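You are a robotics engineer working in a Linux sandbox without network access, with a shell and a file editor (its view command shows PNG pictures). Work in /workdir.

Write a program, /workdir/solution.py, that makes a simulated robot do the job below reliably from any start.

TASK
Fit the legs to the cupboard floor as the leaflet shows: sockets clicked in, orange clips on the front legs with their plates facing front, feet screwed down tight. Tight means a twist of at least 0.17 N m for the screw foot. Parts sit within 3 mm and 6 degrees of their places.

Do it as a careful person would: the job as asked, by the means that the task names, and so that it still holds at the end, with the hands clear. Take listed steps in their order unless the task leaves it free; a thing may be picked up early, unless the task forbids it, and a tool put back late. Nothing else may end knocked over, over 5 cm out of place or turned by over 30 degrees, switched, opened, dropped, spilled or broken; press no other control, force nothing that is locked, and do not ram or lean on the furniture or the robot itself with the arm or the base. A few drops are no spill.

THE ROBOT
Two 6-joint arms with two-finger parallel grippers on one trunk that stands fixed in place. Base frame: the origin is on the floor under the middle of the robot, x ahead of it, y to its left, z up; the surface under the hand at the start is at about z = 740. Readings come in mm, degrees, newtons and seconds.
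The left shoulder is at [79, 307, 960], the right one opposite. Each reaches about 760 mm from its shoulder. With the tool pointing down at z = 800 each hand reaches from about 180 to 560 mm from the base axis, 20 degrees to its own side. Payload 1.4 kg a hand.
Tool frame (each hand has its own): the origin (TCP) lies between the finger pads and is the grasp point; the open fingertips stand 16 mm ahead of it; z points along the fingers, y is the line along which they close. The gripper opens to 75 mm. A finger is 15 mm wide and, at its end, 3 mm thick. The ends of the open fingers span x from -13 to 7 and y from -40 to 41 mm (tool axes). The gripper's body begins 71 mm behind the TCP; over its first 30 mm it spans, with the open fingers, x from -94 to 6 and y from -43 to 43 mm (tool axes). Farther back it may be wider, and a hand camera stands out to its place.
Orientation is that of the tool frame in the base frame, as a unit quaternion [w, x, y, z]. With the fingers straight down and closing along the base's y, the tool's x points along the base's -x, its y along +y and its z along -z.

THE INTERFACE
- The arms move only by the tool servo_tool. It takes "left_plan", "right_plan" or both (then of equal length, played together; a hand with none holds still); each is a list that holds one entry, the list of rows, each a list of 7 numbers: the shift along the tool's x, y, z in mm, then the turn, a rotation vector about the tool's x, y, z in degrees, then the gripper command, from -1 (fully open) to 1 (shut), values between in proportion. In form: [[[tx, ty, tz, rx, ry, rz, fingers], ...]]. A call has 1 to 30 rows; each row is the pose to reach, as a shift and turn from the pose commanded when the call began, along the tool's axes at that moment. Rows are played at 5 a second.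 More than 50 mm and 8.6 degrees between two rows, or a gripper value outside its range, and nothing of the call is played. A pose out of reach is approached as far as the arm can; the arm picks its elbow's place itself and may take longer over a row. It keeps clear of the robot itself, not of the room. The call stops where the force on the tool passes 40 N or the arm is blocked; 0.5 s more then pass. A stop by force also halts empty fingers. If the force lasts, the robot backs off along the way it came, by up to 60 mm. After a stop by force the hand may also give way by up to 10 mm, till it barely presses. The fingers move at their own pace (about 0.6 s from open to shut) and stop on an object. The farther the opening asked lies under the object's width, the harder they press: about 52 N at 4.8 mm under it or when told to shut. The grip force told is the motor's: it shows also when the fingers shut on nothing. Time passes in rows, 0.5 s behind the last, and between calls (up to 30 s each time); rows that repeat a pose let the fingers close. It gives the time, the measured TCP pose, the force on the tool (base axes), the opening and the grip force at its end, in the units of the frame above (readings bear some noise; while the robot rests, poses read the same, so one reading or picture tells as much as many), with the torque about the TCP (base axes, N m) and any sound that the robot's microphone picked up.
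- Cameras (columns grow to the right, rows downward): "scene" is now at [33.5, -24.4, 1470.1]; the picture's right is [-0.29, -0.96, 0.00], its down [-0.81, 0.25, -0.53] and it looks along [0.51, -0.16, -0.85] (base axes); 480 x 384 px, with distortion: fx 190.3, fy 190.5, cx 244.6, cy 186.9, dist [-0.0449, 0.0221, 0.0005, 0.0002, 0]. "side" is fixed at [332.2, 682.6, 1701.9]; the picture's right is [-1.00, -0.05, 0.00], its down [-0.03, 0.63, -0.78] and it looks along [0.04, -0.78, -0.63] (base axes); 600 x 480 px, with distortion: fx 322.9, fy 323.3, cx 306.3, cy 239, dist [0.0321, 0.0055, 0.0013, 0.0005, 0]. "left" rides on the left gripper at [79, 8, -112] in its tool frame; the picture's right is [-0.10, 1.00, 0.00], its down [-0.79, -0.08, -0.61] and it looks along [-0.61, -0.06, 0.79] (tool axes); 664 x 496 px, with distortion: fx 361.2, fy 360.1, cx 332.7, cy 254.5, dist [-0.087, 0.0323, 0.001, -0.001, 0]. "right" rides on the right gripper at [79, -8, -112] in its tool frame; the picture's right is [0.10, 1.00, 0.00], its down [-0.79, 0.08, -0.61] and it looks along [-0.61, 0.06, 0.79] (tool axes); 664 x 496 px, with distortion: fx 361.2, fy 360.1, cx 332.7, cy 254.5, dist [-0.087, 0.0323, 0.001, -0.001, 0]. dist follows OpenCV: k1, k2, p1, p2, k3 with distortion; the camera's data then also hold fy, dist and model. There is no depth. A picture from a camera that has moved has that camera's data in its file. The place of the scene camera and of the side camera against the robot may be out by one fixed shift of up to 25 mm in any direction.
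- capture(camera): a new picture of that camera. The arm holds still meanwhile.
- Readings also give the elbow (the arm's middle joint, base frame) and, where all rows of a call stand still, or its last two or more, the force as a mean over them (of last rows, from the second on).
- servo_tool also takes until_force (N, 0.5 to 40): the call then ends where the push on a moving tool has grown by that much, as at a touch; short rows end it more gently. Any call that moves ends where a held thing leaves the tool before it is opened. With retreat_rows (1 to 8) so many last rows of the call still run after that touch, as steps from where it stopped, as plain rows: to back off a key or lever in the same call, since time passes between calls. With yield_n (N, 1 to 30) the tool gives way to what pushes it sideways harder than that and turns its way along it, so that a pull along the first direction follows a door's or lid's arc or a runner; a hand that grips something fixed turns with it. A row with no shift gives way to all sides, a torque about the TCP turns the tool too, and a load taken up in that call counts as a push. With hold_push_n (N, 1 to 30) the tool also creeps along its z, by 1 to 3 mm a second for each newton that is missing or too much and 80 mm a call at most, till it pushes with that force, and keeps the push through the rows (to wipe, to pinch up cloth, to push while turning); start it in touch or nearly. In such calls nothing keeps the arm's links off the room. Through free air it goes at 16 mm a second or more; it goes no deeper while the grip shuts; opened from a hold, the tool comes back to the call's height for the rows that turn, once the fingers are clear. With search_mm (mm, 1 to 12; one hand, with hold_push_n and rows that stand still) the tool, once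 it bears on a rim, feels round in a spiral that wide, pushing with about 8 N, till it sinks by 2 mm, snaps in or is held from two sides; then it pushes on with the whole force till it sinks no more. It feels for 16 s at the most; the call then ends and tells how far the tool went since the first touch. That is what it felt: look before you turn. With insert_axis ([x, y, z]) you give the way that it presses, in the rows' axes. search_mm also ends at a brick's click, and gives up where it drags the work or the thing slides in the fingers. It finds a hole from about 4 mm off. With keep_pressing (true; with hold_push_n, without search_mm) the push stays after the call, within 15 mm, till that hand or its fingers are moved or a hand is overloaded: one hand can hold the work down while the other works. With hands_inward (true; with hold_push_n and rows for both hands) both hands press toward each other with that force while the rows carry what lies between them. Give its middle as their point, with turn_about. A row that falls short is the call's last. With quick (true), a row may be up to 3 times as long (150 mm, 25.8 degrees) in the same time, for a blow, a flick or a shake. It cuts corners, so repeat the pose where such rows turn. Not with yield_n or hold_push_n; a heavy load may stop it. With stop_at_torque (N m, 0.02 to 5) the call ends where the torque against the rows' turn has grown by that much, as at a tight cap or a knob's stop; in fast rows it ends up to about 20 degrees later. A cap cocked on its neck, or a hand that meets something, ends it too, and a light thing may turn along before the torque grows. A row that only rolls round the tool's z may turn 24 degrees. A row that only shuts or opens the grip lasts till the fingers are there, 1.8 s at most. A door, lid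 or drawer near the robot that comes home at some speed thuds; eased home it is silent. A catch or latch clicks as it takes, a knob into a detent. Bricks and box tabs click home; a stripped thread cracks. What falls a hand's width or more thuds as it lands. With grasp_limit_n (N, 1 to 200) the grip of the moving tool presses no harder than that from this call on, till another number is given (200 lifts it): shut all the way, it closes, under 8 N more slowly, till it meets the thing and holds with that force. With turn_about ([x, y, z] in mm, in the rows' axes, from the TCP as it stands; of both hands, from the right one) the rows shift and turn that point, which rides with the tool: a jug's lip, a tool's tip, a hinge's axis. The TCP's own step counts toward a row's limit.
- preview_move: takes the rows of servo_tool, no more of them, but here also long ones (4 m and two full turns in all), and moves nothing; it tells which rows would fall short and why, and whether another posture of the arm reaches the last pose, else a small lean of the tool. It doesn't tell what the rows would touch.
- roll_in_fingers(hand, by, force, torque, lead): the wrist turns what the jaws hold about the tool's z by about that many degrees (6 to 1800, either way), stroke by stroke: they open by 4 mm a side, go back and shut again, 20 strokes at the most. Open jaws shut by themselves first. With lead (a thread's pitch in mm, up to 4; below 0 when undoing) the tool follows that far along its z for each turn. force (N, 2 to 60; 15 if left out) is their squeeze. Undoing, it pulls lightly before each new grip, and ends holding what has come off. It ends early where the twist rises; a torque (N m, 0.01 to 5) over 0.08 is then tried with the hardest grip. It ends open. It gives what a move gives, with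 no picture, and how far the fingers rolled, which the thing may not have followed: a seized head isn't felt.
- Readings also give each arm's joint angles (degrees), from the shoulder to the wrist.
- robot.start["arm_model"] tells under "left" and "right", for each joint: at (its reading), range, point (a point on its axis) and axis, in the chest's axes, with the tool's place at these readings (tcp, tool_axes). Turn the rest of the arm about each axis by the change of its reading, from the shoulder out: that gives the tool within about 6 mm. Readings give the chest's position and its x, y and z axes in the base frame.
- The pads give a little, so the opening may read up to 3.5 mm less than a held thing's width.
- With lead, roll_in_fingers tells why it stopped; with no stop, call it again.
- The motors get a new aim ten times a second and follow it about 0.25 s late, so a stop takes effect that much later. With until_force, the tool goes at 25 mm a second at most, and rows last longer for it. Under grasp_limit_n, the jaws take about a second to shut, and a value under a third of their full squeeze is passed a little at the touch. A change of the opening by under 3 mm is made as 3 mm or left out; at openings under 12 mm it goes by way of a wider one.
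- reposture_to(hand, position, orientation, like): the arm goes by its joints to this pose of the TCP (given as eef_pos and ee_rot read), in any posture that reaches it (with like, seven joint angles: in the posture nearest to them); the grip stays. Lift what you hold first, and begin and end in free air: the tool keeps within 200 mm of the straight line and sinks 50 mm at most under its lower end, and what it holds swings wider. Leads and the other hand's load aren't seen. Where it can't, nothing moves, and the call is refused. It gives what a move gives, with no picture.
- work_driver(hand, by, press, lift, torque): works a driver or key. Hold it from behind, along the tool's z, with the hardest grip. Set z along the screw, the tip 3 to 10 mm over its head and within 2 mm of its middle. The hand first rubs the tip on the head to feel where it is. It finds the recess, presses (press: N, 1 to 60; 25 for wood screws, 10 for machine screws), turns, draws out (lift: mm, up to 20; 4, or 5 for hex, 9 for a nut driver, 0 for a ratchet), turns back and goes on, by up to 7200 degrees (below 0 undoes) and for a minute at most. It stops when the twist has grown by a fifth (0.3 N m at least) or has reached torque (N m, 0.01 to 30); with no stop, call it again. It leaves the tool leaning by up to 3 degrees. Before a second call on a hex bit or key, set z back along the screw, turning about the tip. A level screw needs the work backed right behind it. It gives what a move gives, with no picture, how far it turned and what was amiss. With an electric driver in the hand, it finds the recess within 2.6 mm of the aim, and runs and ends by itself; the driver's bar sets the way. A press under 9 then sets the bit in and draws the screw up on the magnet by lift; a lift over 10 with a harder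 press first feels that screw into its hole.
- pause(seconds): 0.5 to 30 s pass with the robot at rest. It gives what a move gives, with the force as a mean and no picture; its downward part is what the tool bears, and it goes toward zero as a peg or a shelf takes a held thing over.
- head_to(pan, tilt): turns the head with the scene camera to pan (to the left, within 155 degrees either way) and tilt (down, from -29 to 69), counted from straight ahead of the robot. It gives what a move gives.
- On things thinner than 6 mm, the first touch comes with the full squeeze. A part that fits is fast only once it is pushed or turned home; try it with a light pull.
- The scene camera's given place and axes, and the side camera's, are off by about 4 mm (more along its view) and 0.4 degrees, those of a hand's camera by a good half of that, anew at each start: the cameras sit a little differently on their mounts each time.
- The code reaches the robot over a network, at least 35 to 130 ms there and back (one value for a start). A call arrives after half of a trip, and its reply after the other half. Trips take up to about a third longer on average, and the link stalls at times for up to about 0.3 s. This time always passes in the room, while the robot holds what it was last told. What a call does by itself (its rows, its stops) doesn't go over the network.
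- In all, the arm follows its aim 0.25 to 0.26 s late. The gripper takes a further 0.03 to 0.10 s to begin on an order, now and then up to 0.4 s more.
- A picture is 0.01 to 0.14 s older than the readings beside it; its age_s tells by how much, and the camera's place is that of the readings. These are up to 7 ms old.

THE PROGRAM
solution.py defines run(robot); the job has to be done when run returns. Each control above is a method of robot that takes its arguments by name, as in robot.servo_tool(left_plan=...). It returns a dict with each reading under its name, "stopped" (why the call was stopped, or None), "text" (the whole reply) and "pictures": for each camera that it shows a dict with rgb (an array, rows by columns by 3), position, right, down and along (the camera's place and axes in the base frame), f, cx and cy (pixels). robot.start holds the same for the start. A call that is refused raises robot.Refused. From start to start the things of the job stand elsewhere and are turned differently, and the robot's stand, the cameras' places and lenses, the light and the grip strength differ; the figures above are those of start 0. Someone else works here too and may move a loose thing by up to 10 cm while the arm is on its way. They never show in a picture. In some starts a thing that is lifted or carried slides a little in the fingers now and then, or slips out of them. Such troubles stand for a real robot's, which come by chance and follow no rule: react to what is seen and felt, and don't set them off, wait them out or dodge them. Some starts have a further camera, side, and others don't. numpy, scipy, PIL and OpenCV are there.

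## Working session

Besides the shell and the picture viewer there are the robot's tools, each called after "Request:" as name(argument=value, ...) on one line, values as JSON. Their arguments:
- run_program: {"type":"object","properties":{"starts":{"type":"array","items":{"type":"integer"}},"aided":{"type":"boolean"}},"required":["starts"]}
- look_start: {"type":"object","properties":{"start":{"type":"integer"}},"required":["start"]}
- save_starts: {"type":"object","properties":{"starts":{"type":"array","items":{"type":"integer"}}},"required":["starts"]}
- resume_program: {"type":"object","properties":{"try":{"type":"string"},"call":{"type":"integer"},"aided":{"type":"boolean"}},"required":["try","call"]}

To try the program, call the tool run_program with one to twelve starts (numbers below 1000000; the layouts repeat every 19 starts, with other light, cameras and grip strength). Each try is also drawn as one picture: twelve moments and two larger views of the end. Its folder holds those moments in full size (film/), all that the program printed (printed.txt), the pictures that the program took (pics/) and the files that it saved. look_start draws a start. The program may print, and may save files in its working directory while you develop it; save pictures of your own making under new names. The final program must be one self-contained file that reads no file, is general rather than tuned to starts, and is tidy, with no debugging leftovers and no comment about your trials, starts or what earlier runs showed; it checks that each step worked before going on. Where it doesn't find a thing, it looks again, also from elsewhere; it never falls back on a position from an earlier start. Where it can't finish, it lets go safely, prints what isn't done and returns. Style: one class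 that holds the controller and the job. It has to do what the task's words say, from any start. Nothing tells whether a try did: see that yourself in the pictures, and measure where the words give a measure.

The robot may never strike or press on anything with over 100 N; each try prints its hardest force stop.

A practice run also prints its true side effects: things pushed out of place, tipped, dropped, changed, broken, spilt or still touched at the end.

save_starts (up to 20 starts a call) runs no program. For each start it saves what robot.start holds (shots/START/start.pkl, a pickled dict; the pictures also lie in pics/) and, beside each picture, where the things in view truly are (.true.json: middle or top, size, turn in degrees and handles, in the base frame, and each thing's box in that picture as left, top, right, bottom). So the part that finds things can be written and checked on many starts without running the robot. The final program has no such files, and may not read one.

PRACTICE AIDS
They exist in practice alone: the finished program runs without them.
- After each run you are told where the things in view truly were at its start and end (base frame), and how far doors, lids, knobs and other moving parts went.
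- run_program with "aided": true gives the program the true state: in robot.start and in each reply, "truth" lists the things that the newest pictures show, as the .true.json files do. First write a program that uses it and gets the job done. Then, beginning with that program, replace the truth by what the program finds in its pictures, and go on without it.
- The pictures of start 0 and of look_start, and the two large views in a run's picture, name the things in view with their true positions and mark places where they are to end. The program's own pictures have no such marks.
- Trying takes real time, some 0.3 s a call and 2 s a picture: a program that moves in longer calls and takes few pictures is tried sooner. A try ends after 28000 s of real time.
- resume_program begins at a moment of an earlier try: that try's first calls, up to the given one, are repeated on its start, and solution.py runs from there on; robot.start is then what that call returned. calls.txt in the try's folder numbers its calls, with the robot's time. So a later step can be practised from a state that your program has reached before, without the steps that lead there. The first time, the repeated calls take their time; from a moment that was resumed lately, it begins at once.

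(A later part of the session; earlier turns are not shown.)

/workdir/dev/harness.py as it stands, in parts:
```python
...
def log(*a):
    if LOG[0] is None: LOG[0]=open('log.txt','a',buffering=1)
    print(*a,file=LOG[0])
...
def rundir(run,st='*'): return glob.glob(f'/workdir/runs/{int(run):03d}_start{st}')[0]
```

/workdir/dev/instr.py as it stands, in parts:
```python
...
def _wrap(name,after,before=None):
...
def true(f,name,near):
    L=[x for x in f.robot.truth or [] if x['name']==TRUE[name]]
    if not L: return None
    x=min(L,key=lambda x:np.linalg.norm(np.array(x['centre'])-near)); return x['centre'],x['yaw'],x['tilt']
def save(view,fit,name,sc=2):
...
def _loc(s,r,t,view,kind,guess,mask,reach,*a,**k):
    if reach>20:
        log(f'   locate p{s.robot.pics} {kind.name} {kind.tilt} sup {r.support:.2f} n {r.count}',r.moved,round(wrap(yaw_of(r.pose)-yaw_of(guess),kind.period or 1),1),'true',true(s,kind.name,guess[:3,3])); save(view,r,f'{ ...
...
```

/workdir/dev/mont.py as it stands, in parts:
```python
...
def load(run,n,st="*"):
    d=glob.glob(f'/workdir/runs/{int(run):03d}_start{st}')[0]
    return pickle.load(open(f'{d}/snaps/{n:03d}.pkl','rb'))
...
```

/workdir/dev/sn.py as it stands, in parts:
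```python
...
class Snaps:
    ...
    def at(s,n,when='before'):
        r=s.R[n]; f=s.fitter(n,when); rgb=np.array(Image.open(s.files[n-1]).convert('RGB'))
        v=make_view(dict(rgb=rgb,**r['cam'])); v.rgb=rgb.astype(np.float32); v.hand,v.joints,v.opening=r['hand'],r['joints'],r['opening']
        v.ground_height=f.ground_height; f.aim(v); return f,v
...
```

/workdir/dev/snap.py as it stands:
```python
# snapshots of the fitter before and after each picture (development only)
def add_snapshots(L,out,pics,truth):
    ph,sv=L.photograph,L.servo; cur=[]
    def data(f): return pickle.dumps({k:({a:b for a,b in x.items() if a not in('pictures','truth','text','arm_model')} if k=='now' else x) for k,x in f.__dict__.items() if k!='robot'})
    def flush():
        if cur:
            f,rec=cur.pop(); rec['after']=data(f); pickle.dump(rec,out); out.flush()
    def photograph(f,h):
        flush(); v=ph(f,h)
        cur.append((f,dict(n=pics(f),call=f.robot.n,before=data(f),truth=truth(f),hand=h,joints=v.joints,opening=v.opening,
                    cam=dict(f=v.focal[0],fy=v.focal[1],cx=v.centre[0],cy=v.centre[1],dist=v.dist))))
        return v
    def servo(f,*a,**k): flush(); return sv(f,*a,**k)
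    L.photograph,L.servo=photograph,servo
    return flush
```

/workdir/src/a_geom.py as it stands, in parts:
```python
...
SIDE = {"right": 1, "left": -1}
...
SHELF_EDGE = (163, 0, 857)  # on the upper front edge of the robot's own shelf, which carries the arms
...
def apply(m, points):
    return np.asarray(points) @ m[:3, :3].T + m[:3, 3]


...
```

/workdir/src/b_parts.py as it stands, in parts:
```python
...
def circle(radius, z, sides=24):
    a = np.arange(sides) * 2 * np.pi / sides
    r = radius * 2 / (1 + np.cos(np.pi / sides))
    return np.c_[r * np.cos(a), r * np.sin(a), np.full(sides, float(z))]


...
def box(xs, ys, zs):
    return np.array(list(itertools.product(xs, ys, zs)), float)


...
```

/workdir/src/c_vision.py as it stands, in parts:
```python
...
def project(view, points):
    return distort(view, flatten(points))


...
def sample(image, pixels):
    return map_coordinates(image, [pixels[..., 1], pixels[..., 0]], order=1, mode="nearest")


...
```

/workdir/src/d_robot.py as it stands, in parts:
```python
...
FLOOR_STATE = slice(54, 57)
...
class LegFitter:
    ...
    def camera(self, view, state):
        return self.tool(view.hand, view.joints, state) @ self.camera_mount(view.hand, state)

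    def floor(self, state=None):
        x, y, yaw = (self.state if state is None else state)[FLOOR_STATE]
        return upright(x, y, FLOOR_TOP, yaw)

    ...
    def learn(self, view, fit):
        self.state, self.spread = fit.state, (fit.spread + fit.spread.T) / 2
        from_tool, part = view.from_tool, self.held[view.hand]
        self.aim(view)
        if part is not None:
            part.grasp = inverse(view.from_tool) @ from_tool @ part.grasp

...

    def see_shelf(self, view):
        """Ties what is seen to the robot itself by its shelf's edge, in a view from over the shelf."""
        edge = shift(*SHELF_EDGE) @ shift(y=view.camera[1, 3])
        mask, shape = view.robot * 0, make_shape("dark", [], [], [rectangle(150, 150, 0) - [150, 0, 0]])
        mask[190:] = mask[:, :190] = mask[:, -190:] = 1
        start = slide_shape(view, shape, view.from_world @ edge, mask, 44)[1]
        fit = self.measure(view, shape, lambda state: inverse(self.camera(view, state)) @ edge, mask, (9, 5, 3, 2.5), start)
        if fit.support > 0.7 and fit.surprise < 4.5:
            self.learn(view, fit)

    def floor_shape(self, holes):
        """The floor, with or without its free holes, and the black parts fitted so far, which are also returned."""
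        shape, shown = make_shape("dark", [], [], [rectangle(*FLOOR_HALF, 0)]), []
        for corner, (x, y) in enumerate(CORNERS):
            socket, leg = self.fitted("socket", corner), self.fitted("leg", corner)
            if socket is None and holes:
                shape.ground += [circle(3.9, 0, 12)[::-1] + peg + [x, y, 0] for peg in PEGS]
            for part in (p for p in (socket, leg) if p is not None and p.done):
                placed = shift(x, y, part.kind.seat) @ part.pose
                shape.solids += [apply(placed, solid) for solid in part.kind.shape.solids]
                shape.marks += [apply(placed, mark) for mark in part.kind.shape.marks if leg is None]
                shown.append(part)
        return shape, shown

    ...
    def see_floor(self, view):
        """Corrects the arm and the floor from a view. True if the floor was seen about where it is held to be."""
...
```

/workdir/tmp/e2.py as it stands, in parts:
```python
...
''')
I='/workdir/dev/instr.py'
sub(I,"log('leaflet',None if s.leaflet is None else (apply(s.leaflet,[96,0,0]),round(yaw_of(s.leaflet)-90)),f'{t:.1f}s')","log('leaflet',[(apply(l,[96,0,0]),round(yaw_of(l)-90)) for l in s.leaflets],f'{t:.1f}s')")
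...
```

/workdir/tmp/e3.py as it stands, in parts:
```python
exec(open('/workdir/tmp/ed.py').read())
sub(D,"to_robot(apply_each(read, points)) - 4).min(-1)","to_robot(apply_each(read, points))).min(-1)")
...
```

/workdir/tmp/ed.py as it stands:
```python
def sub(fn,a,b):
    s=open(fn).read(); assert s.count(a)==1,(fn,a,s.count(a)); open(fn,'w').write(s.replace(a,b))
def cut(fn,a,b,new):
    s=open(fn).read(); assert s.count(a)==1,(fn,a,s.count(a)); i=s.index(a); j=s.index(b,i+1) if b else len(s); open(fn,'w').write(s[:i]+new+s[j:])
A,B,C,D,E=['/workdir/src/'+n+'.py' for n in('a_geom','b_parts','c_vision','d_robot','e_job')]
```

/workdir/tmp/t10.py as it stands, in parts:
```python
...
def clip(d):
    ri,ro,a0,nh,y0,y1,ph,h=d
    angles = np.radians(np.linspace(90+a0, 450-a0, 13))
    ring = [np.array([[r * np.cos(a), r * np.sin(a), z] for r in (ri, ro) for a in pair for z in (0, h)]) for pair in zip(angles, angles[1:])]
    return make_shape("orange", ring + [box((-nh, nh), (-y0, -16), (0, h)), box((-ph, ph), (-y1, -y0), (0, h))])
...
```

```bash
cd /workdir; sed -n 250,480p src/e_job.py; cat dev/instr.py
```

```text
    def line_up(self, hand, corner):
        """Brings the held part over a corner. Gives the turn at which it is to go in."""
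        part = self.held[hand]
        kind, above = part.kind, part.kind.travel + part.kind.hover
        spins = np.arange(0, 360, kind.period or 7.5) + CLIP_LEAD * (part.name == "clip")
        asides = [-0.5 * np.array(CORNERS[corner])] if part.name == "leg" else []  # a leg hides its own socket
        for aside in asides + [(0, 0)] * 4:
            seat = self.seat(part.name, corner)
            choice = self.handiest(hand, [seat @ upright(0, 0, 0, spin) for spin in spins], above, self.stack(corner))
            if choice is None:
                break
            goal = upright(*aside, above, spins[choice])
            if self.travel(hand, seat @ goal @ inverse(part.grasp)) and self.look(hand):
                if np.linalg.norm(self.held_offset(hand, corner) - [0, 0, above]) < 7:
                    return spins[choice]
        raise Setback(f"the {part.name} can't be brought over its corner")

    def held_offset(self, hand, corner):
        part = self.held[hand]
        return (inverse(self.seat(part.name, corner)) @ self.tool(hand) @ part.grasp)[:3, 3]

    def insert(self, hand, corner):
        """Pushes the held part home at a corner, trying again to one side where it meets the rim."""
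        part, spin = self.held[hand], self.line_up(hand, corner)
        kind, home = part.kind, THREAD_START * (part.name == "foot")

        def goal(x, y, z):
            return self.seat(part.name, corner) @ upright(x, y, z, spin) @ inverse(part.grasp)

        odds, rims = 1 / (1 + np.sum(PECKS ** 2, 1) / 2.5) ** 2.5, [kind.travel]
        for attempt in range(15):
            if attempt % 3 == 0:
                self.settle(hand, goal(0, 0, kind.travel + 5), part.grasp[:3, 3], mm=1.0, tries=4)
                if not self.look(hand):
                    spin = self.line_up(hand, corner)
            aim = PECKS[(catch_chance(PECKS[:, None] - PECKS, kind.slack, 0.4) @ odds).argmax()]
            self.settle(hand, goal(*aim, kind.travel + 2), part.grasp[:3, 3], mm=0.5)
            tried, clicks = self.held_offset(hand, corner)[:2], self.clicks
            for push in (kind.push, kind.push + 8):
                self.line(hand, goal(*aim, home - 24), 3, until_force=push)
                self.loosen_floor(0.4, 0.15)
                *aim, height = self.held_offset(hand, corner)
                if self.clicks > clicks if part.name == "socket" else height < home + 2.5:
                    return self.leave_fitted(hand, corner)
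                if height > np.median(rims) - 3:
                    rims.append(height)
                    break
            odds *= 1 - 0.85 * catch_chance(PECKS - tried, kind.slack, 0.25)
            self.rise(hand, kind.travel + 4 - height)
        raise Setback(f"the {part.name} would not go in")

    def leave_fitted(self, hand, corner):
        """Lets go of a part at its corner and checks by eye that it sits right."""
        part = self.held[hand]
        kind, home = KINDS[part.name], THREAD_START * (part.name == "foot")
        yaw = wrap(yaw_of(inverse(self.floor()) @ self.tool(hand) @ part.grasp), kind.period) if kind.period else 0
        part.kind, part.corner, part.pose = kind, corner, upright(0, 0, home, yaw)
        self.let_go(hand)
        self.rise(hand, 12 if part.name == "foot" else kind.travel + 20)
        view = self.photograph(hand)
        self.see_floor(view)
        self.inspect(view, part)
        askew = part.name == "clip" and abs(yaw_of(part.pose) - CLIP_LEAD) > 2 + 0.5 * self.setbacks
        if part.name == "socket":
            part.pose = np.eye(4)
        elif part.pose[2, 3] > home + 4 or askew:
            part.pose, part.corner = self.pose_of(part), None
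            raise Setback(f"the {part.name} does not sit right")
        part.done = part.name != "foot"

    def inspect(self, view, part):
        """Measures the height and turn of a part at its corner. False if it can't be made out."""
        base = view.from_world @ self.pose_of(part)
        spread = np.diag([0.7, 0.7, 4, 0.5, 0.5, 6 if part.kind.period else 0.01]) ** 2
        mask = view.robot if part.name == "foot" else self.mask(view, [part], part)
        fits = [fit_shape(view, part.kind.shape, lambda x: base @ from_step(x), spread, mask, reaches=reaches)
                for reaches in ((5, 3, 2.5, 2.5), (16, 11, 7, 5, 3, 2.5))]
        fit = fits[int(fits[1].support > fits[0].support + 0.08)]
        if fit.support < 0.6 or fit.count < 30:
            return False
        part.pose = part.pose @ upright(0, 0, fit.x[2], fit.x[5])
        return True

    # ------------------------------------------------------------ screwing

    def plan_strokes(self, corner, usual):
        """The hand, pitch and range of headings that turn a corner's foot with the longest easy stroke."""
        tools = shift(*apply(self.seat("foot", corner), [0, 0, KINDS["foot"].grip])) @ LEANS
        plans = []
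        for hand in SIDE:
            costs = self.awkwardness(hand, tools, 68, THREAD_START + 22, self.stack(corner))
            for pitch, first in itertools.product(range(len(PITCHES)), range(len(HEADINGS))):
                worst = np.maximum.accumulate(np.roll(costs[:, pitch], -first)[:21])
                merits = 40 * np.log(np.arange(21) + 1e-3) - 3 * worst - 0.5 * abs(PITCHES[pitch]) + 8 * (hand == usual)
                steps = merits.argmax()
                plans.append(Record(merit=merits[steps], hand=hand, pitch=PITCHES[pitch],
                                    end=HEADINGS[first], start=HEADINGS[first] + 7.5 * steps))
        best = max(plans, key=lambda plan: plan.merit)
        if np.isinf(best.merit) or best.start == best.end:
            raise Setback("no hand can turn a foot")
        return best

    def screw(self, part, usual):
        """Turns a foot down its thread, stroke by stroke, till it is tight."""
        plan = self.plan_strokes(part.corner, usual)
        hand, grip = plan.hand, KINDS["foot"].grip

        def at(heading, rise=0.0):
            return tool_pose(apply(self.pose_of(part), [0, 0, grip + rise]), heading, plan.pitch) @ shift(*-PAD)

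        def heading_now():
            middle = (plan.start + plan.end) / 2
            across = self.tool(hand)[:2, 1]
            return middle + wrap(np.degrees(np.arctan2(-across[0], across[1])) - middle)

        def swing(end, step, lead, **options):
            start, origin = heading_now(), inverse(self.reading(hand))
            headings = np.linspace(start, end, int(abs(end - start) / step) + 2)[1:]
            joints = [self.joints_for(hand, at(h, lead * (h - start) / 360)) for h in headings]
            rows = [to_step(origin @ arm_frames(hand, j)[-1]) for j in joints if not np.isnan(j).any()]
            stopped = self.servo(hand, rows or [np.zeros(6)], **options)["stopped"]
            return stopped, start - heading_now()

        self.take_turn(hand)
        self.fingers[hand] = 1 - 68 / 37.5
        if not (self.travel(hand, at(plan.start, 22)) and self.find_floor(self.photograph(hand))):
            raise Setback("the hand did not get over a foot")
        self.line(hand, at(plan.start, 22))
        turned, stops = 0.0, 0
        while turned < 2600 and stops < 6 and not part.done:
            self.settle(hand, at(plan.start), mm=1.5, degrees=2, tries=2)
            view = self.photograph(hand)
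            self.loosen_floor(0.5, 0.2)
            if not any([self.see_floor(view), self.inspect(view, part)]):
                raise Setback("a foot can't be made out")
            self.settle(hand, at(plan.start), mm=1.0, degrees=2, tries=3)
            last = stops > 0 and part.pose[2, 3] < 2.5
            self.set_fingers(hand, 0, grasp_limit_n=22 if last else 18)
            if not 45 < self.opening(hand) < 53:
                self.set_fingers(hand, 68)
                raise Setback("the fingers missed a foot")
            if last:
                stopped, angle = swing(max(plan.end, plan.start - 40), 2, 0, stop_at_torque=0.3)
                part.done = bool(stopped)
            else:
                stopped, angle = swing(plan.end, 7.5, THREAD_PITCH, stop_at_torque=0.2)
            stops = stops + 1 if stopped else 0
            turned += max(angle, 10)
            part.pose = shift(z=max(part.pose[2, 3] - THREAD_PITCH * angle / 360, 0))
            self.set_fingers(hand, 68)
            if not part.done:
                swing(plan.start, 14, 0, quick=True)
        self.rise(hand, 30)
        if not part.done:
            raise Setback("a foot did not come tight")

    # ------------------------------------------------------------ the job

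    def fit_next(self, name):
        unturned = [p for p in self.parts if p.name == "foot" and p.corner is not None and not p.done]
        if unturned:
            return self.screw(unturned[0], None)
        if self.missing(name):
            self.search(name)
        if not self.loose(name):
            raise Setback(f"a {name} can't be found")
        for part in self.loose(name):
            if part.kind.tilt:
                return self.stand_up(part)
        way = self.plan(name)
        self.pick(way.hand, way.part, way.heading, way.pitch)
        if way.corner is not None:
            self.insert(way.hand, way.corner)
            if name == "foot":
                self.screw(way.part, way.hand)
        else:
            spins = np.arange(0, 360, KINDS[name].period or 7.5)
            if not self.set_down(way.hand, [way.place @ upright(0, 0, 0, spin) for spin in spins]):
                raise Setback(f"the {name} can't be brought to a free place")

    def free_hands(self):
        """Lifts the hands off the work and puts down whatever they still hold."""
        for hand in SIDE:
            part = self.held[hand]
            if self.tool(hand)[2, 3] < FLOOR_TOP + 140:
                self.rise(hand, 28)
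            if part is not None:
                rests = [upright(0, 0, 0, spin) @ resting(part.kind, part.kind.tilt) for spin in HEADINGS]
                if not any(self.set_down(hand, place @ np.array(rests)) for place in self.free_places(part)):
                    self.line(hand, shift(z=TABLE - self.tool(hand)[2, 3]) @ self.tool(hand), 4, until_force=8)
                    self.let_go(hand)
                    self.forget(part, self.tool(hand)[:2, 3])
                    self.rise(hand, 60)

    def fit_all(self, name):
        """Fits all parts of a name, starting afresh after each setback. False if it has to give up."""
        self.setbacks, troubled = 0, False
        for _ in range(30):
            if not self.open_corners(name) or self.setbacks >= 10:
                break
            try:
                if troubled:
                    self.free_hands()
                troubled = False
                self.fit_next(name)
            except Setback as setback:
                print(f"Trying again: {setback}.")
                self.setbacks, troubled = self.setbacks + 1, True
        return not self.open_corners(name)

    def run(self):
        try:
            if self.survey():
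                all(self.fit_all(name) for name in KINDS)
            self.free_hands()
            for hand in SIDE:
                self.park(hand)
        except Setback as setback:
            print(f"Stopping: {setback}.")
        left = [f"{len(self.open_corners(name))} x {name}" for name in KINDS if self.open_corners(name)]
        print("Not done: " + ", ".join(left) if left else "All legs are fitted.")
# logging of the perception steps (development only)
_mv=make_view
def make_view(p):
    v=_mv(p); v.rgb=np.asarray(p['rgb'],np.uint8); return v
def _wrap(name,after,before=None):
    f=getattr(LegFitter,name)
    def g(self,*a,**k):
        if before: before(self,*a,**k)
        t=time.process_time()
        try: r=f(self,*a,**k)
        except Setback as e:
            if name in('fit_next','free_hands'): log('SETBACK',e,'#',N(self),'p',self.robot.pics,self.now['clock'])
            raise
        if after: after(self,r,time.process_time()-t,*a,**k)
        return r
    setattr(LegFitter,name,g)
N=lambda s: s.robot.n+getattr(s.robot,'base',0)
def _meas(s,r,t,view,shape,*a,**k):
    log(f'   measure p{s.robot.pics} {view.hand[0]} sup {r.support:.2f} n {r.count} surprise {r.surprise:.1f}',r.x)
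_wrap('measure',_meas)
_wrap('find_parts',lambda s,r,t,views,name,*a: log('FOUND',name,[(p.pose[:2,3].round().tolist(),round(yaw_of(p.pose)),p.kind.tilt) for p in r],f'{t:.1f}s'))
_wrap('find_leaflet',lambda s,r,t,*a: log('leaflet',[(apply(l,[96,0,0]),round(yaw_of(l)-90)) for l in s.leaflets],f'{t:.1f}s'))
_wrap('travel',lambda s,r,t,hand,goal: r or log('TRAVEL FAILED',hand,goal[:3,3],s.tool(hand)[:3,3],'#',N(s)))
_wrap('survey',lambda s,r,t: log('survey',r,'floor',s.state[FLOOR_STATE],'jig',None if s.jig is None else s.jig[:2,3],'\n',s.state[:21],'\n',s.state[27:48],f'{t:.1f}s'))
def checkpoint(f,*a):
    d={k:v for k,v in f.__dict__.items() if k not in('robot','now')}
    pickle.dump(d,open(f'ck{N(f)}.pkl','wb')); log('CHECKPOINT',N(f),f.now['clock'],*a)
def resume(robot,run,st,n):
    f=LegFitter.__new__(LegFitter); f.robot=Rec(robot); f.robot.base=n; f.now=dict(robot.start); f.__dict__.update(pickle.load(open(rundir(run,st)+f'/ck{n}.pkl','rb'))); return f
_wrap('fit_next',None,checkpoint)
TRUE={'socket':'leg socket','leg':'cabinet leg','clip':'plinth clip','foot':'screw foot','floor':'cupboard floor'}
def true(f,name,near):
    L=[x for x in f.robot.truth or [] if x['name']==TRUE[name]]
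    if not L: return None
    x=min(L,key=lambda x:np.linalg.norm(np.array(x['centre'])-near)); return x['centre'],x['yaw'],x['tilt']
def save(view,fit,name,sc=2):
    if not edges(fit): return
    lo=np.maximum(fit.pixels.min(0).astype(int)-25,0);hi=fit.pixels.max(0).astype(int)+25
    a=view.rgb[lo[1]:hi[1],lo[0]:hi[0]].astype(np.float32);a=np.clip((a/np.percentile(a,99))**0.6*235,0,255).astype(np.uint8)
    if max(a.shape)>330: sc=1
    a=cv2.resize(a,None,fx=sc,fy=sc,interpolation=cv2.INTER_CUBIC)
    for p,n,o in zip(fit.pixels,fit.normals,fit.on_edge):
        q=((p-lo+.5)*sc-.5);cv2.line(a,tuple(np.rint(q).astype(int)),tuple(np.rint(q+n*2).astype(int)),(0,255,0) if o else (255,0,0),1)
    os.makedirs('ov',exist_ok=True); Image.fromarray(a[::-1,::-1]).save('ov/'+name+'.jpg',quality=88)
_fit=fit_shape; FITS=[]
def fit_shape(view,shape,place,cov,mask,*a,**k):
    r=_fit(view,shape,place,cov,mask,*a,**k); r.args=view,shape,mask; FITS.append(r); del FITS[:-40]; return r
def edges(fit):
    view,shape,mask=fit.args; _,fit.pixels,fit.normals=outline(view,shape,fit.to_camera,mask)
    if len(fit.pixels)<5: return False
    fit.misses,c=find_edges(view,shape.tone,fit.pixels,fit.normals,2.5); fit.on_edge=(abs(fit.misses)<1)&(c>.03); return True
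def _clear(*a,**k): FITS.clear()
def _best():
    b=FITS[0]
    for f in FITS[1:]:
        if f.support>b.support+.08: b=f
    return b
def _held(s,r,t,view,*a):
    fit=_best(); log(f'   held p{s.robot.pics} sup {fit.support:.2f}/{len(FITS)} n {fit.count}',fit.x); save(view,fit,f'{s.robot.pics}held')
_wrap('see_held',_held,_clear)
def _insp(s,r,t,view,part):
    fit=_best(); P=s.pose_of(part); log(f'  INSPECT p{s.robot.pics} {part.name} {part.corner} {r} sup {fit.support:.2f} n {fit.count}',fit.x,f'z {part.pose[2,3]:.1f} yaw {yaw_of(part.pose):.1f}','true',true(s,part.name,P[:3,3]),(true(s,'floor',P[:3,3]) or [0,0])[1]); save(view,fit,f'{s.robot.pics}insp')
_wrap('inspect',_insp,_clear)
_wrap('see_floor',lambda s,r,t,view: (r and FITS[-1].support>.85) or save(view,_best(),f'{s.robot.pics}floor'),_clear)
_wrap('see_shelf',lambda s,r,t,view: (log('SHELF',f'{FITS[-1].support:.2f}',FITS[-1].x,s.state[FLOOR_STATE],true(s,'floor',s.floor()[:3,3])),save(view,FITS[-1],f'{s.robot.pics}shelf')))
def _loc(s,r,t,view,kind,guess,mask,reach,*a,**k):
    if reach>20:
        log(f'   locate p{s.robot.pics} {kind.name} {kind.tilt} sup {r.support:.2f} n {r.count}',r.moved,round(wrap(yaw_of(r.pose)-yaw_of(guess),kind.period or 1),1),'true',true(s,kind.name,guess[:3,3])); save(view,r,f'{s.robot.pics}loc')
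_wrap('locate',_loc)
def _rel(s,hand):
    p=s.held[hand]
    if p is None: return ''
    P=s.tool(hand)@p.grasp; c=min(range(4),key=lambda c:np.linalg.norm((s.seat(p.name,c)-P)[:2,3])); e=inverse(s.seat(p.name,c))@P
    return f'rel {e[:3,3]} yaw {wrap(yaw_of(e),KINDS[p.name].period or 1):.1f} tilt {tilt_of(e):.1f}'
def _settle(s,r,t,hand,goal,*a,**k):
    here=s.tool(hand); log('   settle',r,(here-goal)[:3,3],to_step(inverse(goal)@here)[3:],_rel(s,hand),'#',N(s))
_wrap('settle',_settle)
_wrap('line',lambda s,r,t,hand,goal,*a,**k: 'until_force' in k and log('  PUSH',k['until_force'],_rel(s,hand),s.now.get('heard'),'#',N(s)))
_wrap('plan',lambda s,r,t,*a: log('PLAN',r.part.name,r.part.pose[:2,3],r.hand,r.heading,r.pitch,'->',r.corner,f'cost {r.cost:.1f} {t:.1f}s'))
_wrap('plan_strokes',lambda s,r,t,*a: log('STROKES',a,r.hand,r.pitch,r.start,r.end))
_wrap('pick',lambda s,r,t,hand,part,*a: log('PICKED',hand,part.name,'w',s.opening(hand),'#',N(s),s.now['clock']))
_wrap('screw',lambda s,r,t,part,*a: log('SCREWED',part.corner,[(n,true(s,n,s.pose_of(part)[:3,3])) for n in('foot','leg','clip','floor')]))
_wrap('plan_righting',lambda s,r,t,part: log('RIGHTING',part.name,part.kind.tilt,r.hand,r.heading,r.pitch,r.place[:3,3],f'cost {r.cost:.1f} {t:.1f}s'))
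_wrap('search',lambda s,r,t,name: log('SEARCHED',name,'missing',s.missing(name),f'{t:.1f}s'))
_wrap('set_down',lambda s,r,t,hand,poses: log('SETDOWN',r,poses[0][:3,3],'#',N(s)))
exec(open('/workdir/dev/snap.py').read())
def go(f):
    flush=add_snapshots(LegFitter,open('snaps.pkl','wb'),lambda f:f.robot.pics,lambda f:f.robot.truth)
    try: f.run()
    except Exception: log('CRASH',traceback.format_exc()); print('CRASH',traceback.format_exc()[-600:])
    flush(); log('END',f.now['clock'],N(f),f.robot.pics,'cpu',round(time.process_time()))
```

```bash
cd /workdir; cat tmp/t51.py; cat dev/sn.py; cat tmp/t40.py; ls runs | tail -5; ls runs/*019* | head
```

```text
exec(open('/workdir/dev/sn.py').read())
ims=[]
for st,n in ((33,5),(33,16),(23,5),(47,16)):
    f,v=Snaps(19,st).at(n,'before'); f.see_floor(v); print(v.camera[:3,3]); m=f.measure; R=[]
    def meas(*a,**k): R.append(m(*a,**k)); return R[-1]
    f.measure=meas; rb=v.robot; f.see_shelf(v); ims.append(overlay(v,R[-1],mask=rb))
Image.fromarray(np.concatenate([np.concatenate(ims[:2],1),np.concatenate(ims[2:],1)])).save('tmp/a.png')
# reads the snapshots of a try
exec(open('/workdir/dev/off.py').read())
TRUE={'socket':'leg socket','leg':'cabinet leg','clip':'plinth clip','foot':'screw foot','floor':'cupboard floor'}
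class Snaps:
    def __init__(s,run,st):
        s.d=rundir(run,st); s.R={}; f=open(s.d+'/snaps.pkl','rb')
        while True:
            try: r=pickle.load(f)
            except EOFError: break
            s.R[r['n']]=r
        s.files=sorted((p for p in glob.glob(s.d+'/pics/*.png') if int(os.path.basename(p).split('_')[0])>0),key=lambda p:int(os.path.basename(p).split('_')[0]))
    def fitter(s,n,when='before'):
        f=LegFitter.__new__(LegFitter); f.__dict__.update(pickle.loads(s.R[n][when])); f.truth=s.R[n]['truth']
        
        if 'leaflet' in f.__dict__: f.leaflets=[] if f.leaflet is None else [f.leaflet]; f.jig=None
        f.__dict__.setdefault('setbacks',0); f.__dict__.setdefault('tried',[])
        for p in f.parts:
            if not hasattr(p,'kind'): p.kind=KINDS[p.name]
        return f
    def at(s,n,when='before'):
        r=s.R[n]; f=s.fitter(n,when); rgb=np.array(Image.open(s.files[n-1]).convert('RGB'))
        v=make_view(dict(rgb=rgb,**r['cam'])); v.rgb=rgb.astype(np.float32); v.hand,v.joints,v.opening=r['hand'],r['joints'],r['opening']
        v.ground_height=f.ground_height; f.aim(v); return f,v
def true(f,name,near):
    L=[x for x in f.truth or [] if x['name']==TRUE[name]]
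    return min(L,key=lambda x:np.linalg.norm(np.array(x['centre'])-near)) if L else None
# offline survey from a run's pictures
exec(open('/workdir/dev/sn.py').read())
import json
def survey(run,st,verbose=False):
    global SHELF_VIEW,BENCH_VIEWS
    if int(run)<=18: BENCH_VIEWS=BENCH_VIEWS[:4]; LegFitter.see_shelf=lambda s,v:0
    S=Snaps(run,st); start=pickle.load(open(S.d+'/calls.pkl','rb'))[2]
    f=LegFitter(Record(start=start)); n=[0]
    def look_from(hand,*a):
        n[0]+=1; g,v=S.at(n[0]); f.now=g.now; assert v.hand==hand
        v.ground_height=f.ground_height; f.forget_play(v); f.aim(v); return v
    f.look_from=look_from; f.park=lambda h:True; f.search=lambda name: print('SEARCH',name)
    if verbose:
        m=f.measure
        def meas(*a,**k):
            r=m(*a,**k); print(n[0],f'sup {r.support:.2f} n {r.count} sur {r.surprise:.1f}',r.x); return r
        f.measure=meas
    t=time.time(); r=f.survey(); f.truth=start.get('truth')
    T={}
    for k in range(1,n[0]+1):
        for x in S.R[k]['truth'] or []: T[x['name'],tuple(x['centre'])]=x
    f.truth=list(T.values())
    out=[]
    for p in f.parts:
        x=true(f,p.name,p.pose[:3,3]); c=apply(p.pose,[0,-7*(p.name=='clip'),0])
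        out.append(f"{p.name[0]}{np.linalg.norm((c-x['centre'])[:2]):.0f}/{wrap(yaw_of(p.pose)-x['yaw'],p.kind.period or 1):.0f}")
    x=true(f,'floor',f.floor()[:3,3])
    print(st,r,f.state[FLOOR_STATE]-[*x['centre'][:2],x['yaw']],' '.join(out),'leaflets',len(f.leaflets),'jig',None if f.jig is None else f.jig[:2,3]+[8,141]-f.state[54:56]+x['centre'][:2],f'{time.time()-t:.0f}s',flush=True)
    return f
if __name__=='__main__':
    for st in sys.argv[2:]:
        if st[0]!='-': survey(sys.argv[1],st,'-v' in sys.argv)
019_start21
019_start23
019_start33
019_start38
019_start47
runs/019_start20:
calls.pkl
calls.txt
ck115.pkl
ck136.pkl
ck156.pkl
ck184.pkl
ck207.pkl
ck235.pkl
ck257.pkl
```

```bash
cd /workdir; cat > tmp/t52.py <<'E'
exec(open('/workdir/dev/sn.py').read())
ims=[]
for st in (33,23,21,20,38,47):
  for n in (5,16):
    f,v=Snaps(19,st).at(n,'before'); f.see_floor(v)
    a=np.clip((v.rgb/np.percentile(v.rgb,99))**0.7*240,0,255).astype(np.uint8).copy()
    y=v.camera[1,3]
    for x,c in ((163,(0,255,0)),(135,(255,0,0)),(191,(255,0,0))):
        P=project(v,apply(v.from_world,[[x,y+d,857] for d in range(-70,71,10)]))
        for p in P: cv2.circle(a,tuple(np.rint(p).astype(int)),2,c,-1)
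    ims.append(cv2.resize(a[::-1,::-1],None,fx=.6,fy=.6,interpolation=cv2.INTER_AREA))
    print(st,n,v.camera[:3,3].round())
Image.fromarray(np.concatenate([np.concatenate(ims[i:i+4],1) for i in (0,4,8)])).save('tmp/a.png')
E
python3 tmp/t52.py
```

```text
33 5 [ 104. -140. 1047.]
33 16 [ 107.  140. 1043.]
23 5 [ 104. -141. 1042.]
23 16 [ 111.  140. 1038.]
21 5 [ 102. -138. 1044.]
21 16 [ 106.  140. 1041.]
20 5 [ 106. -142. 1042.]
20 16 [ 103.  140. 1041.]
38 5 [ 108. -137. 1041.]
38 16 [ 103.  136. 1044.]
47 5 [ 104. -138. 1040.]
47 16 [ 107.  142. 1037.]
```

View /workdir/tmp/a.png

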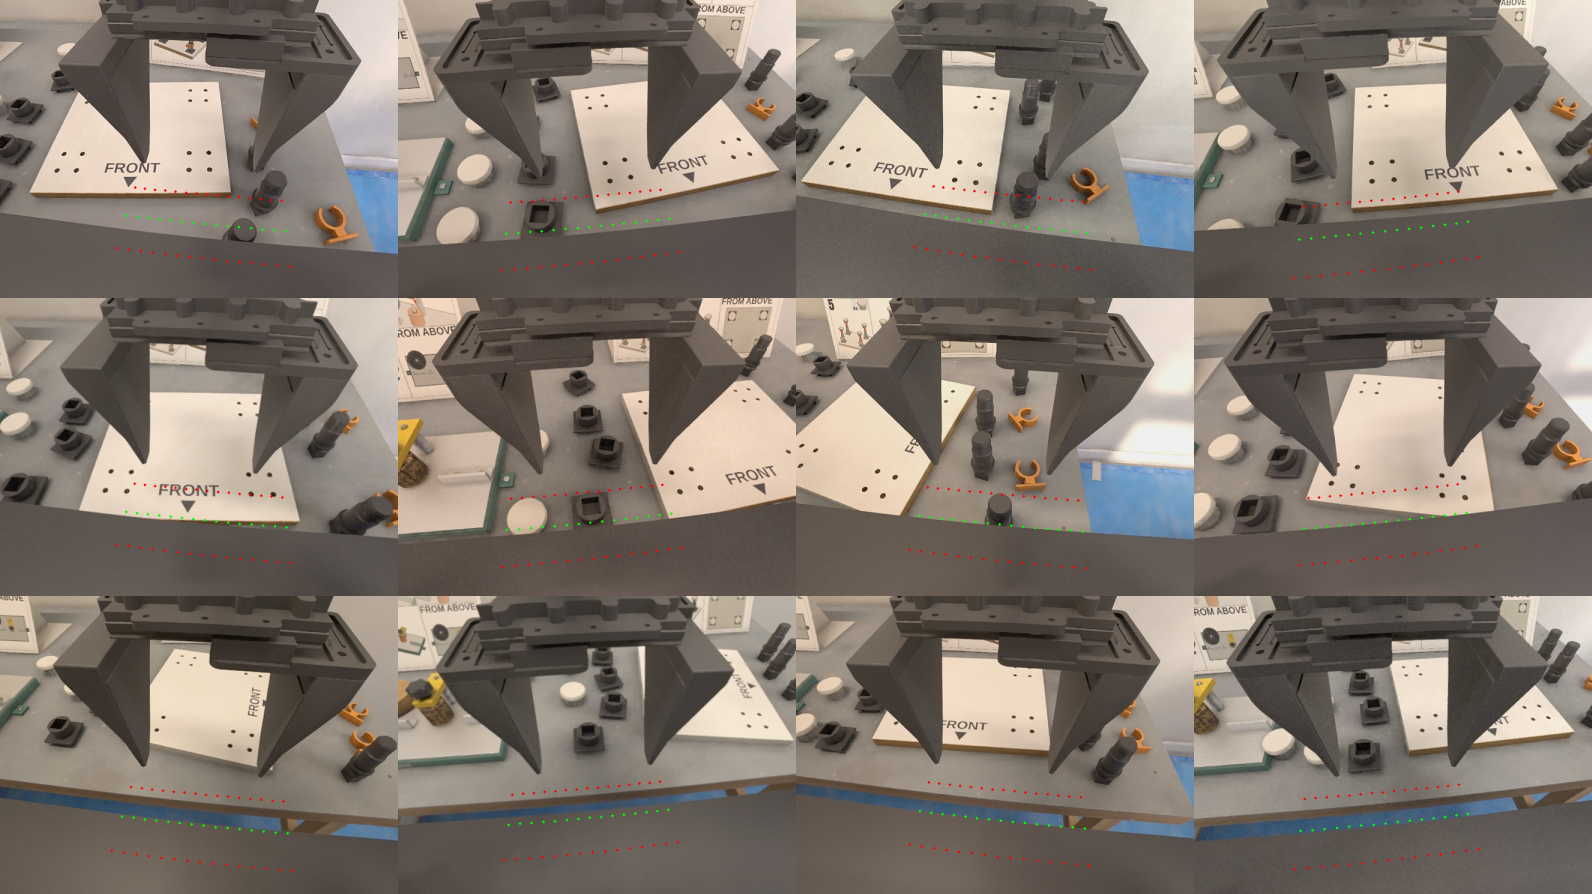

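```bash
cd /workdir; cat > tmp/e1.py <<'E'
exec(open('/workdir/tmp/ed.py').read())
cut(D,'    def see_shelf(self, view):','    def floor_shape(','''    def see_shelf(self, view):
        """Ties what is seen to the robot itself by its shelf's edge, in a view from over the shelf."""
        xs, ys = np.arange(-24, 24, 0.5), view.camera[1, 3] + np.arange(-70, 71, 5)
        spots = apply(view.from_world, box(xs, ys, [0]) + SHELF_EDGE).reshape(len(xs), len(ys), 3)
        grey, orange = (sample(image, project(view, spots)) for image in (view.grey, view.orange))
        change = np.abs(grey[4:] / (grey[:-4] + 1) - 1) + np.abs(orange[4:] - orange[:-4]) > 0.09
        firsts = np.where(change.any(0), change.argmax(0) + 4, -np.inf)
        middle = np.median(firsts)
        if middle < 6 or np.mean(np.abs(firsts - middle) < 6) < 0.6:
            return

        def edge_x(state):
            camera = self.camera(view, state)
            sight = camera[:3, :3] @ spots[min(int(middle), len(xs) - 1), len(ys) // 2]
            return camera[0, 3] + sight[0] * (SHELF_EDGE[2] - camera[2, 3]) / sight[2]

        found = edge_x(self.state)
        slopes = np.array([edge_x(self.state + d) - found for d in 1e-3 * np.eye(len(self.state))]) / 1e-3
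        gain = self.spread @ slopes / (slopes @ self.spread @ slopes + 1.5 ** 2)
        self.learn(view, Record(state=self.state + gain * (SHELF_EDGE[0] - found),
                                spread=self.spread - np.outer(gain, slopes @ self.spread)))

''')
I='/workdir/dev/instr.py'
cut(I,"_wrap('see_shelf'","def _loc(","_wrap('see_shelf',lambda s,r,t,view: log('SHELF',s.state[FLOOR_STATE],true(s,'floor',s.floor()[:3,3])))\n")
E
python3 tmp/e1.py; cat dev/off.py | head -20; python3 tmp/t40.py 19 33 23 21 20 38 47
```

```text
# offline helpers
import sys; sys.path.insert(0,'/workdir/dev')
from harness import *
import harness
from mont import mont,gam
harness.LOG[0]=sys.stdout
exec(source())
_fit=fit_shape
def fit_shape(view,shape,place,cov,mask,*a,**k):
    r=_fit(view,shape,place,cov,mask,*a,**k); r.args=view,shape,mask; return r
def edges(fit):
    view,shape,mask=fit.args; _,px,nn=outline(view,shape,fit.to_camera,mask)
    if len(px)<5: return False
    fit.pixels,fit.normals=px,nn
    fit.misses,c=find_edges(view,shape.tone,fit.pixels,fit.normals,2.5); fit.on_edge=(abs(fit.misses)<1)&(c>.03); return True
def overlay(view,fit,sc=1,crop=False,pad=12,mask=None):
    if hasattr(fit,'args'): edges(fit)
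    lo=np.zeros(2,int);hi=view.size
    if crop and hasattr(fit,'pixels'): lo=np.maximum(fit.pixels.min(0).astype(int)-pad,0);hi=fit.pixels.max(0).astype(int)+pad
    a=view.rgb[lo[1]:hi[1],lo[0]:hi[0]];a=np.clip((a/np.percentile(a,99))**0.7*235,0,255).astype(np.uint8)
33 True [0.3 1.7 0.3] l2/-0 l1/0 l1/1 l1/2 s4/0 s4/0 s4/-0 s4/0 c1/-0 c3/-1 f2/-0 f3/0 f5/-0 f4/-0 leaflets 2 jig [289.6 490.8] 14s
23 True [-1.4 -5.3 -0.9] l7/1 l6/-1 l8/-0 l4/-1 s7/-1 s5/-1 s4/-0 s3/-1 c7/-1 c6/-1 f6/0 f8/-0 f7/-0 f4/-0 leaflets 2 jig [293.1 538.7] 13s
21 True [-0.7  2.3  0.2] l2/2 l2/-0 l4/-0 l3/1 s4/0 s4/0 s4/0 s3/0 c3/1 c3/0 f6/0 f6/-0 f5/-0 f3/0 leaflets 2 jig [286.6 386.3] 13s
20 True [-0.1  2.6  0.5] l3/1 l2/0 l3/1 l2/-0 s2/0 s2/0 s5/0 s3/-1 c3/-1 c3/0 f4/-0 f2/0 f4/0 f3/0 leaflets 2 jig [285.9 588.6] 13s
38 True [ 0.9  0.2 -0.2] l2/0 l1/-0 l4/0 l2/-1 s1/0 s1/0 s0/-0 s1/-1 c2/-0 c3/-1 f0/-0 f2/-0 f2/0 f2/-0 leaflets 2 jig [385.  390.2] 13s
47 True [ 0.8  0.  -0.3] l2/-1 l1/0 l5/1 l2/1 s1/-0 s2/0 s1/-0 s2/-0 c4/1 c3/-0 f2/0 f3/0 f3/-0 f2/-0 leaflets 2 jig [389.8 439.3] 13s
```

```bash
cd /workdir; grep -n -E "SETBACK|PLAN leg|FOUND leg|TRAVEL|SEARCHED|CHECKPOINT.*leg" runs/019_start33/log.txt | cut -c1-170 | head -60; cat tmp/t27.py
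```

```text
57:FOUND leg [([311.0, -214.0], 15, 0), ([476.0, -264.0], -2, 0), ([236.0, -216.0], 20, 0)] 0.6s
70:FOUND leg [] 0.6s
79:FOUND leg [] 0.8s
80:SEARCHED leg missing 1 8.7s
152:CHECKPOINT 194 277.1 leg
161:FOUND leg [] 0.5s
170:FOUND leg [] 0.7s
171:SEARCHED leg missing 1 8.3s
172:PLAN leg [ 476.  -263.8] right 15.0 20.0 -> 3 cost 1.1 2.1s
190:CHECKPOINT 271 389.9 leg
199:FOUND leg [] 0.3s
208:FOUND leg [] 0.5s
209:SEARCHED leg missing 1 7.7s
210:PLAN leg [ 311.2 -213.8] right -15.0 15.0 -> 0 cost 1.6 1.6s
228:CHECKPOINT 351 496.9 leg
237:FOUND leg [([174.0, -176.0], 4, 0)] 0.3s
238:SEARCHED leg missing 0 3.2s
239:PLAN leg [ 236.3 -215.7] right -22.5 10.0 -> 1 cost 2.1 1.2s
257:CHECKPOINT 400 559.3 leg
258:PLAN leg [ 174.3 -175.7] right -15.0 -25.0 -> 2 cost 29.6 3.5s
265:SETBACK the fingers did not get round a leg # 408 p 117 572.3
266:CHECKPOINT 409 573.5 leg
267:PLAN leg [ 174.4 -177.2] right 15.0 -25.0 -> 2 cost 32.7 3.6s
274:SETBACK the fingers did not get round a leg # 416 p 118 584.2
276:CHECKPOINT 417 585.0 leg
277:PLAN leg [ 174.3 -176.3] left 22.5 -35.0 -> 2 cost 36.2 3.5s
288:SETBACK the fingers did not get round a leg # 426 p 119 603.1
290:CHECKPOINT 427 604.2 leg
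291:PLAN leg [ 167.7 -177.7] right 0.0 -15.0 -> None cost 45.2 3.5s
303:SETBACK the fingers did not get round a leg # 438 p 121 624.5
305:CHECKPOINT 439 625.3 leg
306:PLAN leg [ 169.8 -175.4] right -15.0 -35.0 -> 2 cost 46.7 3.7s
307:TRAVEL FAILED right [ 208.  -176.6  864.6] [ 174.7 -176.6  813. ] # 439
308:SETBACK the way to a leg is blocked # 439 p 121 625.3
310:CHECKPOINT 440 630.3 leg
311:PLAN leg [ 169.8 -175.4] right -15.0 -35.0 -> 2 cost 52.7 3.6s
320:SETBACK the fingers did not get round a leg # 447 p 122 640.5
322:CHECKPOINT 448 641.3 leg
323:PLAN leg [ 174.7 -176.9] right 22.5 -35.0 -> 2 cost 47.6 3.5s
328:SETBACK a leg has to be taken another way # 452 p 124 648.7
330:CHECKPOINT 453 650.0 leg
331:PLAN leg [ 168.8 -174.5] right 15.0 -35.0 -> 2 cost 60.8 3.6s
340:SETBACK the fingers did not get round a leg # 460 p 125 661.7
342:CHECKPOINT 461 663.0 leg
343:PLAN leg [ 174.4 -176.3] left 22.5 -35.0 -> 2 cost 42.5 3.4s
353:SETBACK the fingers did not get round a leg # 469 p 126 680.0
355:CHECKPOINT 470 681.2 leg
356:PLAN leg [ 167.7 -178. ] right -7.5 -25.0 -> 2 cost 61.5 3.3s
357:TRAVEL FAILED left [270. 400. 970.] [ 189.2 -180.8  855.7] # 470
360:TRAVEL FAILED right [ 208.  -178.4  865.3] [ 267.8 -254.3  903.7] # 472
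361:SETBACK the way to a leg is blocked # 472 p 126 687.8
exec(open('/workdir/dev/sn.py').read())
run,st,a,b,what=sys.argv[1:6]
f=open(rundir(run,st)+'/calls.pkl','rb'); n=-1
while True:
    name,k,o=pickle.load(f); n+=1
    if int(a)<=n<=int(b):
        if name=='capture': print(n,name,[(x['centre'],x['tilt']) for x in o.get('truth',[]) if what in x['name']])
        else: print(n,name,o['clock'],[ (h,o[h+'_eef_pos'],o[h+'_gripper_width'],o[h+'_grasp_force']) for h in SIDE if h+'_plan' in k],len(list(k.values())[0][0]),o.get('heard'),o['stopped'])
    if n>int(b): break
```

```bash
cd /workdir; sed -n 258,275p runs/019_start33/log.txt | cut -c1-200; cat > tmp/t53.py <<'E'
exec(open('/workdir/dev/sn.py').read())
run,st,a,b=sys.argv[1:5]
f=open(rundir(run,st)+'/calls.pkl','rb'); n=-1
while True:
    name,k,o=pickle.load(f); n+=1
    if int(a)<=n<=int(b):
        if name=='capture': print(n,name)
        else:
            h=[h for h in SIDE if h+'_plan' in k][0]; R=np.array(k[h+'_plan'][0])
            print(n,h[0],len(R),R[-1,:3].round(1),o[h+'_eef_pos'],'F',o[h+'_contact_force'],o[h+'_gripper_width'],{a:b for a,b in k.items() if 'plan' not in a} or '',o['stopped'] or '', [l[:160] for l in o.get('text','').split('\n') if 'short' in l or 'block' in l][:1] or '')
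    if n>int(b): break
E
python3 tmp/t53.py 19 33 400 416
```

```text
PLAN leg [ 174.3 -175.7] right -15.0 -25.0 -> 2 cost 29.6 3.5s
   locate p117 leg 0 sup 0.83 n 48 [ 0.1 -1.5  0. ] 0.6 true ([181.0, -178.0, 786.0], -83.0, 0)
  #405 t=570.0 servo r {} F [1.4, -1.3, 1.4] Tz 0.01 w 55.7 0.1 | right hand out of reach, approached as far as the arm can: row 5 (row 5: the arm would meet the robot's body; short by 3.0 mm and 0.0 
  #406 t=570.7 servo r {} F [-3.1, -1.6, 1.7] Tz 0.07 w 55.7 0.1 | right hand out of reach, approached as far as the arm can: row 1 (row 1: the arm would meet the robot's body; short by 7.0 mm and 0.0
  #407 t=571.5 servo r {} F [-0.6, -0.8, 0.5] Tz 0.01 w 55.7 0.0 | right hand out of reach, approached as far as the arm can: row 1 (row 1: the arm would meet the robot's body; short by 7.0 mm and 0.0
  #408 t=572.3 servo r {} F [-0.7, -0.3, 1.0] Tz 0.06 w 55.7 0.1 | right hand out of reach, approached as far as the arm can: row 1 (row 1: the arm would meet the robot's body; short by 8.0 mm and 0.0
   settle False [ 6.5 -2.1 13. ] [0.4 0.1 0.1]  # 408
SETBACK the fingers did not get round a leg # 408 p 117 572.3
CHECKPOINT 409 573.5 leg
PLAN leg [ 174.4 -177.2] right 15.0 -25.0 -> 2 cost 32.7 3.6s
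   locate p118 leg 0 sup 1.00 n 46 [-0.1  0.9  0. ] -28.3 true ([181.0, -178.0, 786.0], -83.0, 0)
  #413 t=581.5 servo r {} F [-0.5, 0.5, 2.4] Tz 0.01 w 55.7 0.0 | right hand out of reach, approached as far as the arm can: row 5 (row 5: the arm would meet the robot's body; short by 7.0 mm and 0.0 
  #414 t=582.7 servo r {} F [3.7, -3.4, 29.6] Tz -0.39 w 55.4 0.1 | right hand out of reach, approached as far as the arm can: row 3 (row 3: the arm would meet the robot's body; short by 13.0 mm and 1
  #415 t=583.5 servo r {} F [3.9, -3.0, 29.5] Tz -0.4 w 55.4 0.0 | right hand out of reach, approached as far as the arm can: row 1 (row 1: the arm would meet the robot's body; short by 10.0 mm and 0.
  #416 t=584.2 servo r {} F [3.3, -2.6, 29.6] Tz -0.34 w 55.4 0.2 | right hand out of reach, approached as far as the arm can: row 1 (row 1: the arm would meet the robot's body; short by 9.0 mm and 0.
   settle False [ 6.7  1.9 28.5] [-1.1  0.7 -0.4]  # 416
SETBACK the fingers did not get round a leg # 416 p 118 584.2
  #417 t=585.0 servo r {} F [3.3, -1.5, 26.0] Tz -0.4 w 55.4 0.1 | right hand out of reach, approached as far as the arm can: row 1 (row 1: the arm would meet the robot's body; short by 7.0 mm and 0.0
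400 capture
401 r 12 [ 84.7  27.7 -12.5] [230.2, -167.4, 859.3] F [-2.8, -1.3, -0.6] 55.7   
402 r 4 [20.3 -5.5  0.2] [209.1, -173.0, 863.4] F [-0.9, -0.3, 0.0] 55.7   
403 capture
404 r 1 [-0.4 -1.8 -0.4] [209.9, -174.8, 864.2] F [-1.8, -0.7, 0.7] 55.7   
405 r 6 [  3.5 -10.9  69. ] [185.1, -176.6, 816.6] F [1.4, -1.3, 1.4] 55.7   ["right hand out of reach, approached as far as the arm can: row 5 (row 5: the arm would meet the robot's body; short by 3.0 mm and 0.0 degrees)"]
406 r 2 [ 1.2 -0.4 16.4] [184.5, -176.6, 815.1] F [-3.1, -1.6, 1.7] 55.7   ["right hand out of reach, approached as far as the arm can: row 1 (row 1: the arm would meet the robot's body; short by 7.0 mm and 0.0 degrees)"]
407 r 2 [ 1.3 -0.1 14.8] [184.5, -176.7, 814.9] F [-0.6, -0.8, 0.5] 55.7   ["right hand out of reach, approached as far as the arm can: row 1 (row 1: the arm would meet the robot's body; short by 7.0 mm and 0.0 degrees)"]
408 r 2 [ 1.4 -0.  14.6] [184.5, -176.6, 814.9] F [-0.7, -0.3, 1.0] 55.7   ["right hand out of reach, approached as far as the arm can: row 1 (row 1: the arm would meet the robot's body; short by 8.0 mm and 0.0 degrees)"]
409 r 3 [ 11.    1.4 -25.6] [184.0, -176.6, 842.4] F [-0.6, 0.8, -1.9] 55.7   
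410 r 7 [-12.   11.9 -26.3] [208.8, -171.3, 863.3] F [2.6, 1.2, -1.0] 55.7   
411 capture
412 r 1 [0.4 0.8 1.5] [206.6, -170.7, 861.0] F [2.7, 1.2, -0.7] 55.7   
413 r 6 [ 3.2  6.3 67.3] [187.2, -165.7, 838.9] F [-0.5, 0.5, 2.4] 55.7  stopped in row 5 (right hand): the force on the tool passed its limit at 52 N (the readings are from after the stop); the commanded pose is now the measured one ["right hand out of reach, approached as far as the arm can: row 5 (row 5: the arm would meet the robot's body; short by 7.0 mm and 0.0 degrees)"]
414 r 4 [-4.4 -4.5 39.6] [183.1, -168.5, 829.1] F [3.7, -3.4, 29.6] 55.4   ["right hand out of reach, approached as far as the arm can: row 3 (row 3: the arm would meet the robot's body; short by 13.0 mm and 1.0 degrees)"]
415 r 3 [-4.7 -1.5 28.9] [183.1, -168.5, 829.1] F [3.9, -3.0, 29.5] 55.4   ["right hand out of reach, approached as far as the arm can: row 1 (row 1: the arm would meet the robot's body; short by 10.0 mm and 0.0 degrees)"]
416 r 3 [-4.7 -1.5 28.9] [183.1, -168.4, 829.0] F [3.3, -2.6, 29.6] 55.4   ["right hand out of reach, approached as far as the arm can: row 1 (row 1: the arm would meet the robot's body; short by 9.0 mm and 0.0 degrees)"]
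```

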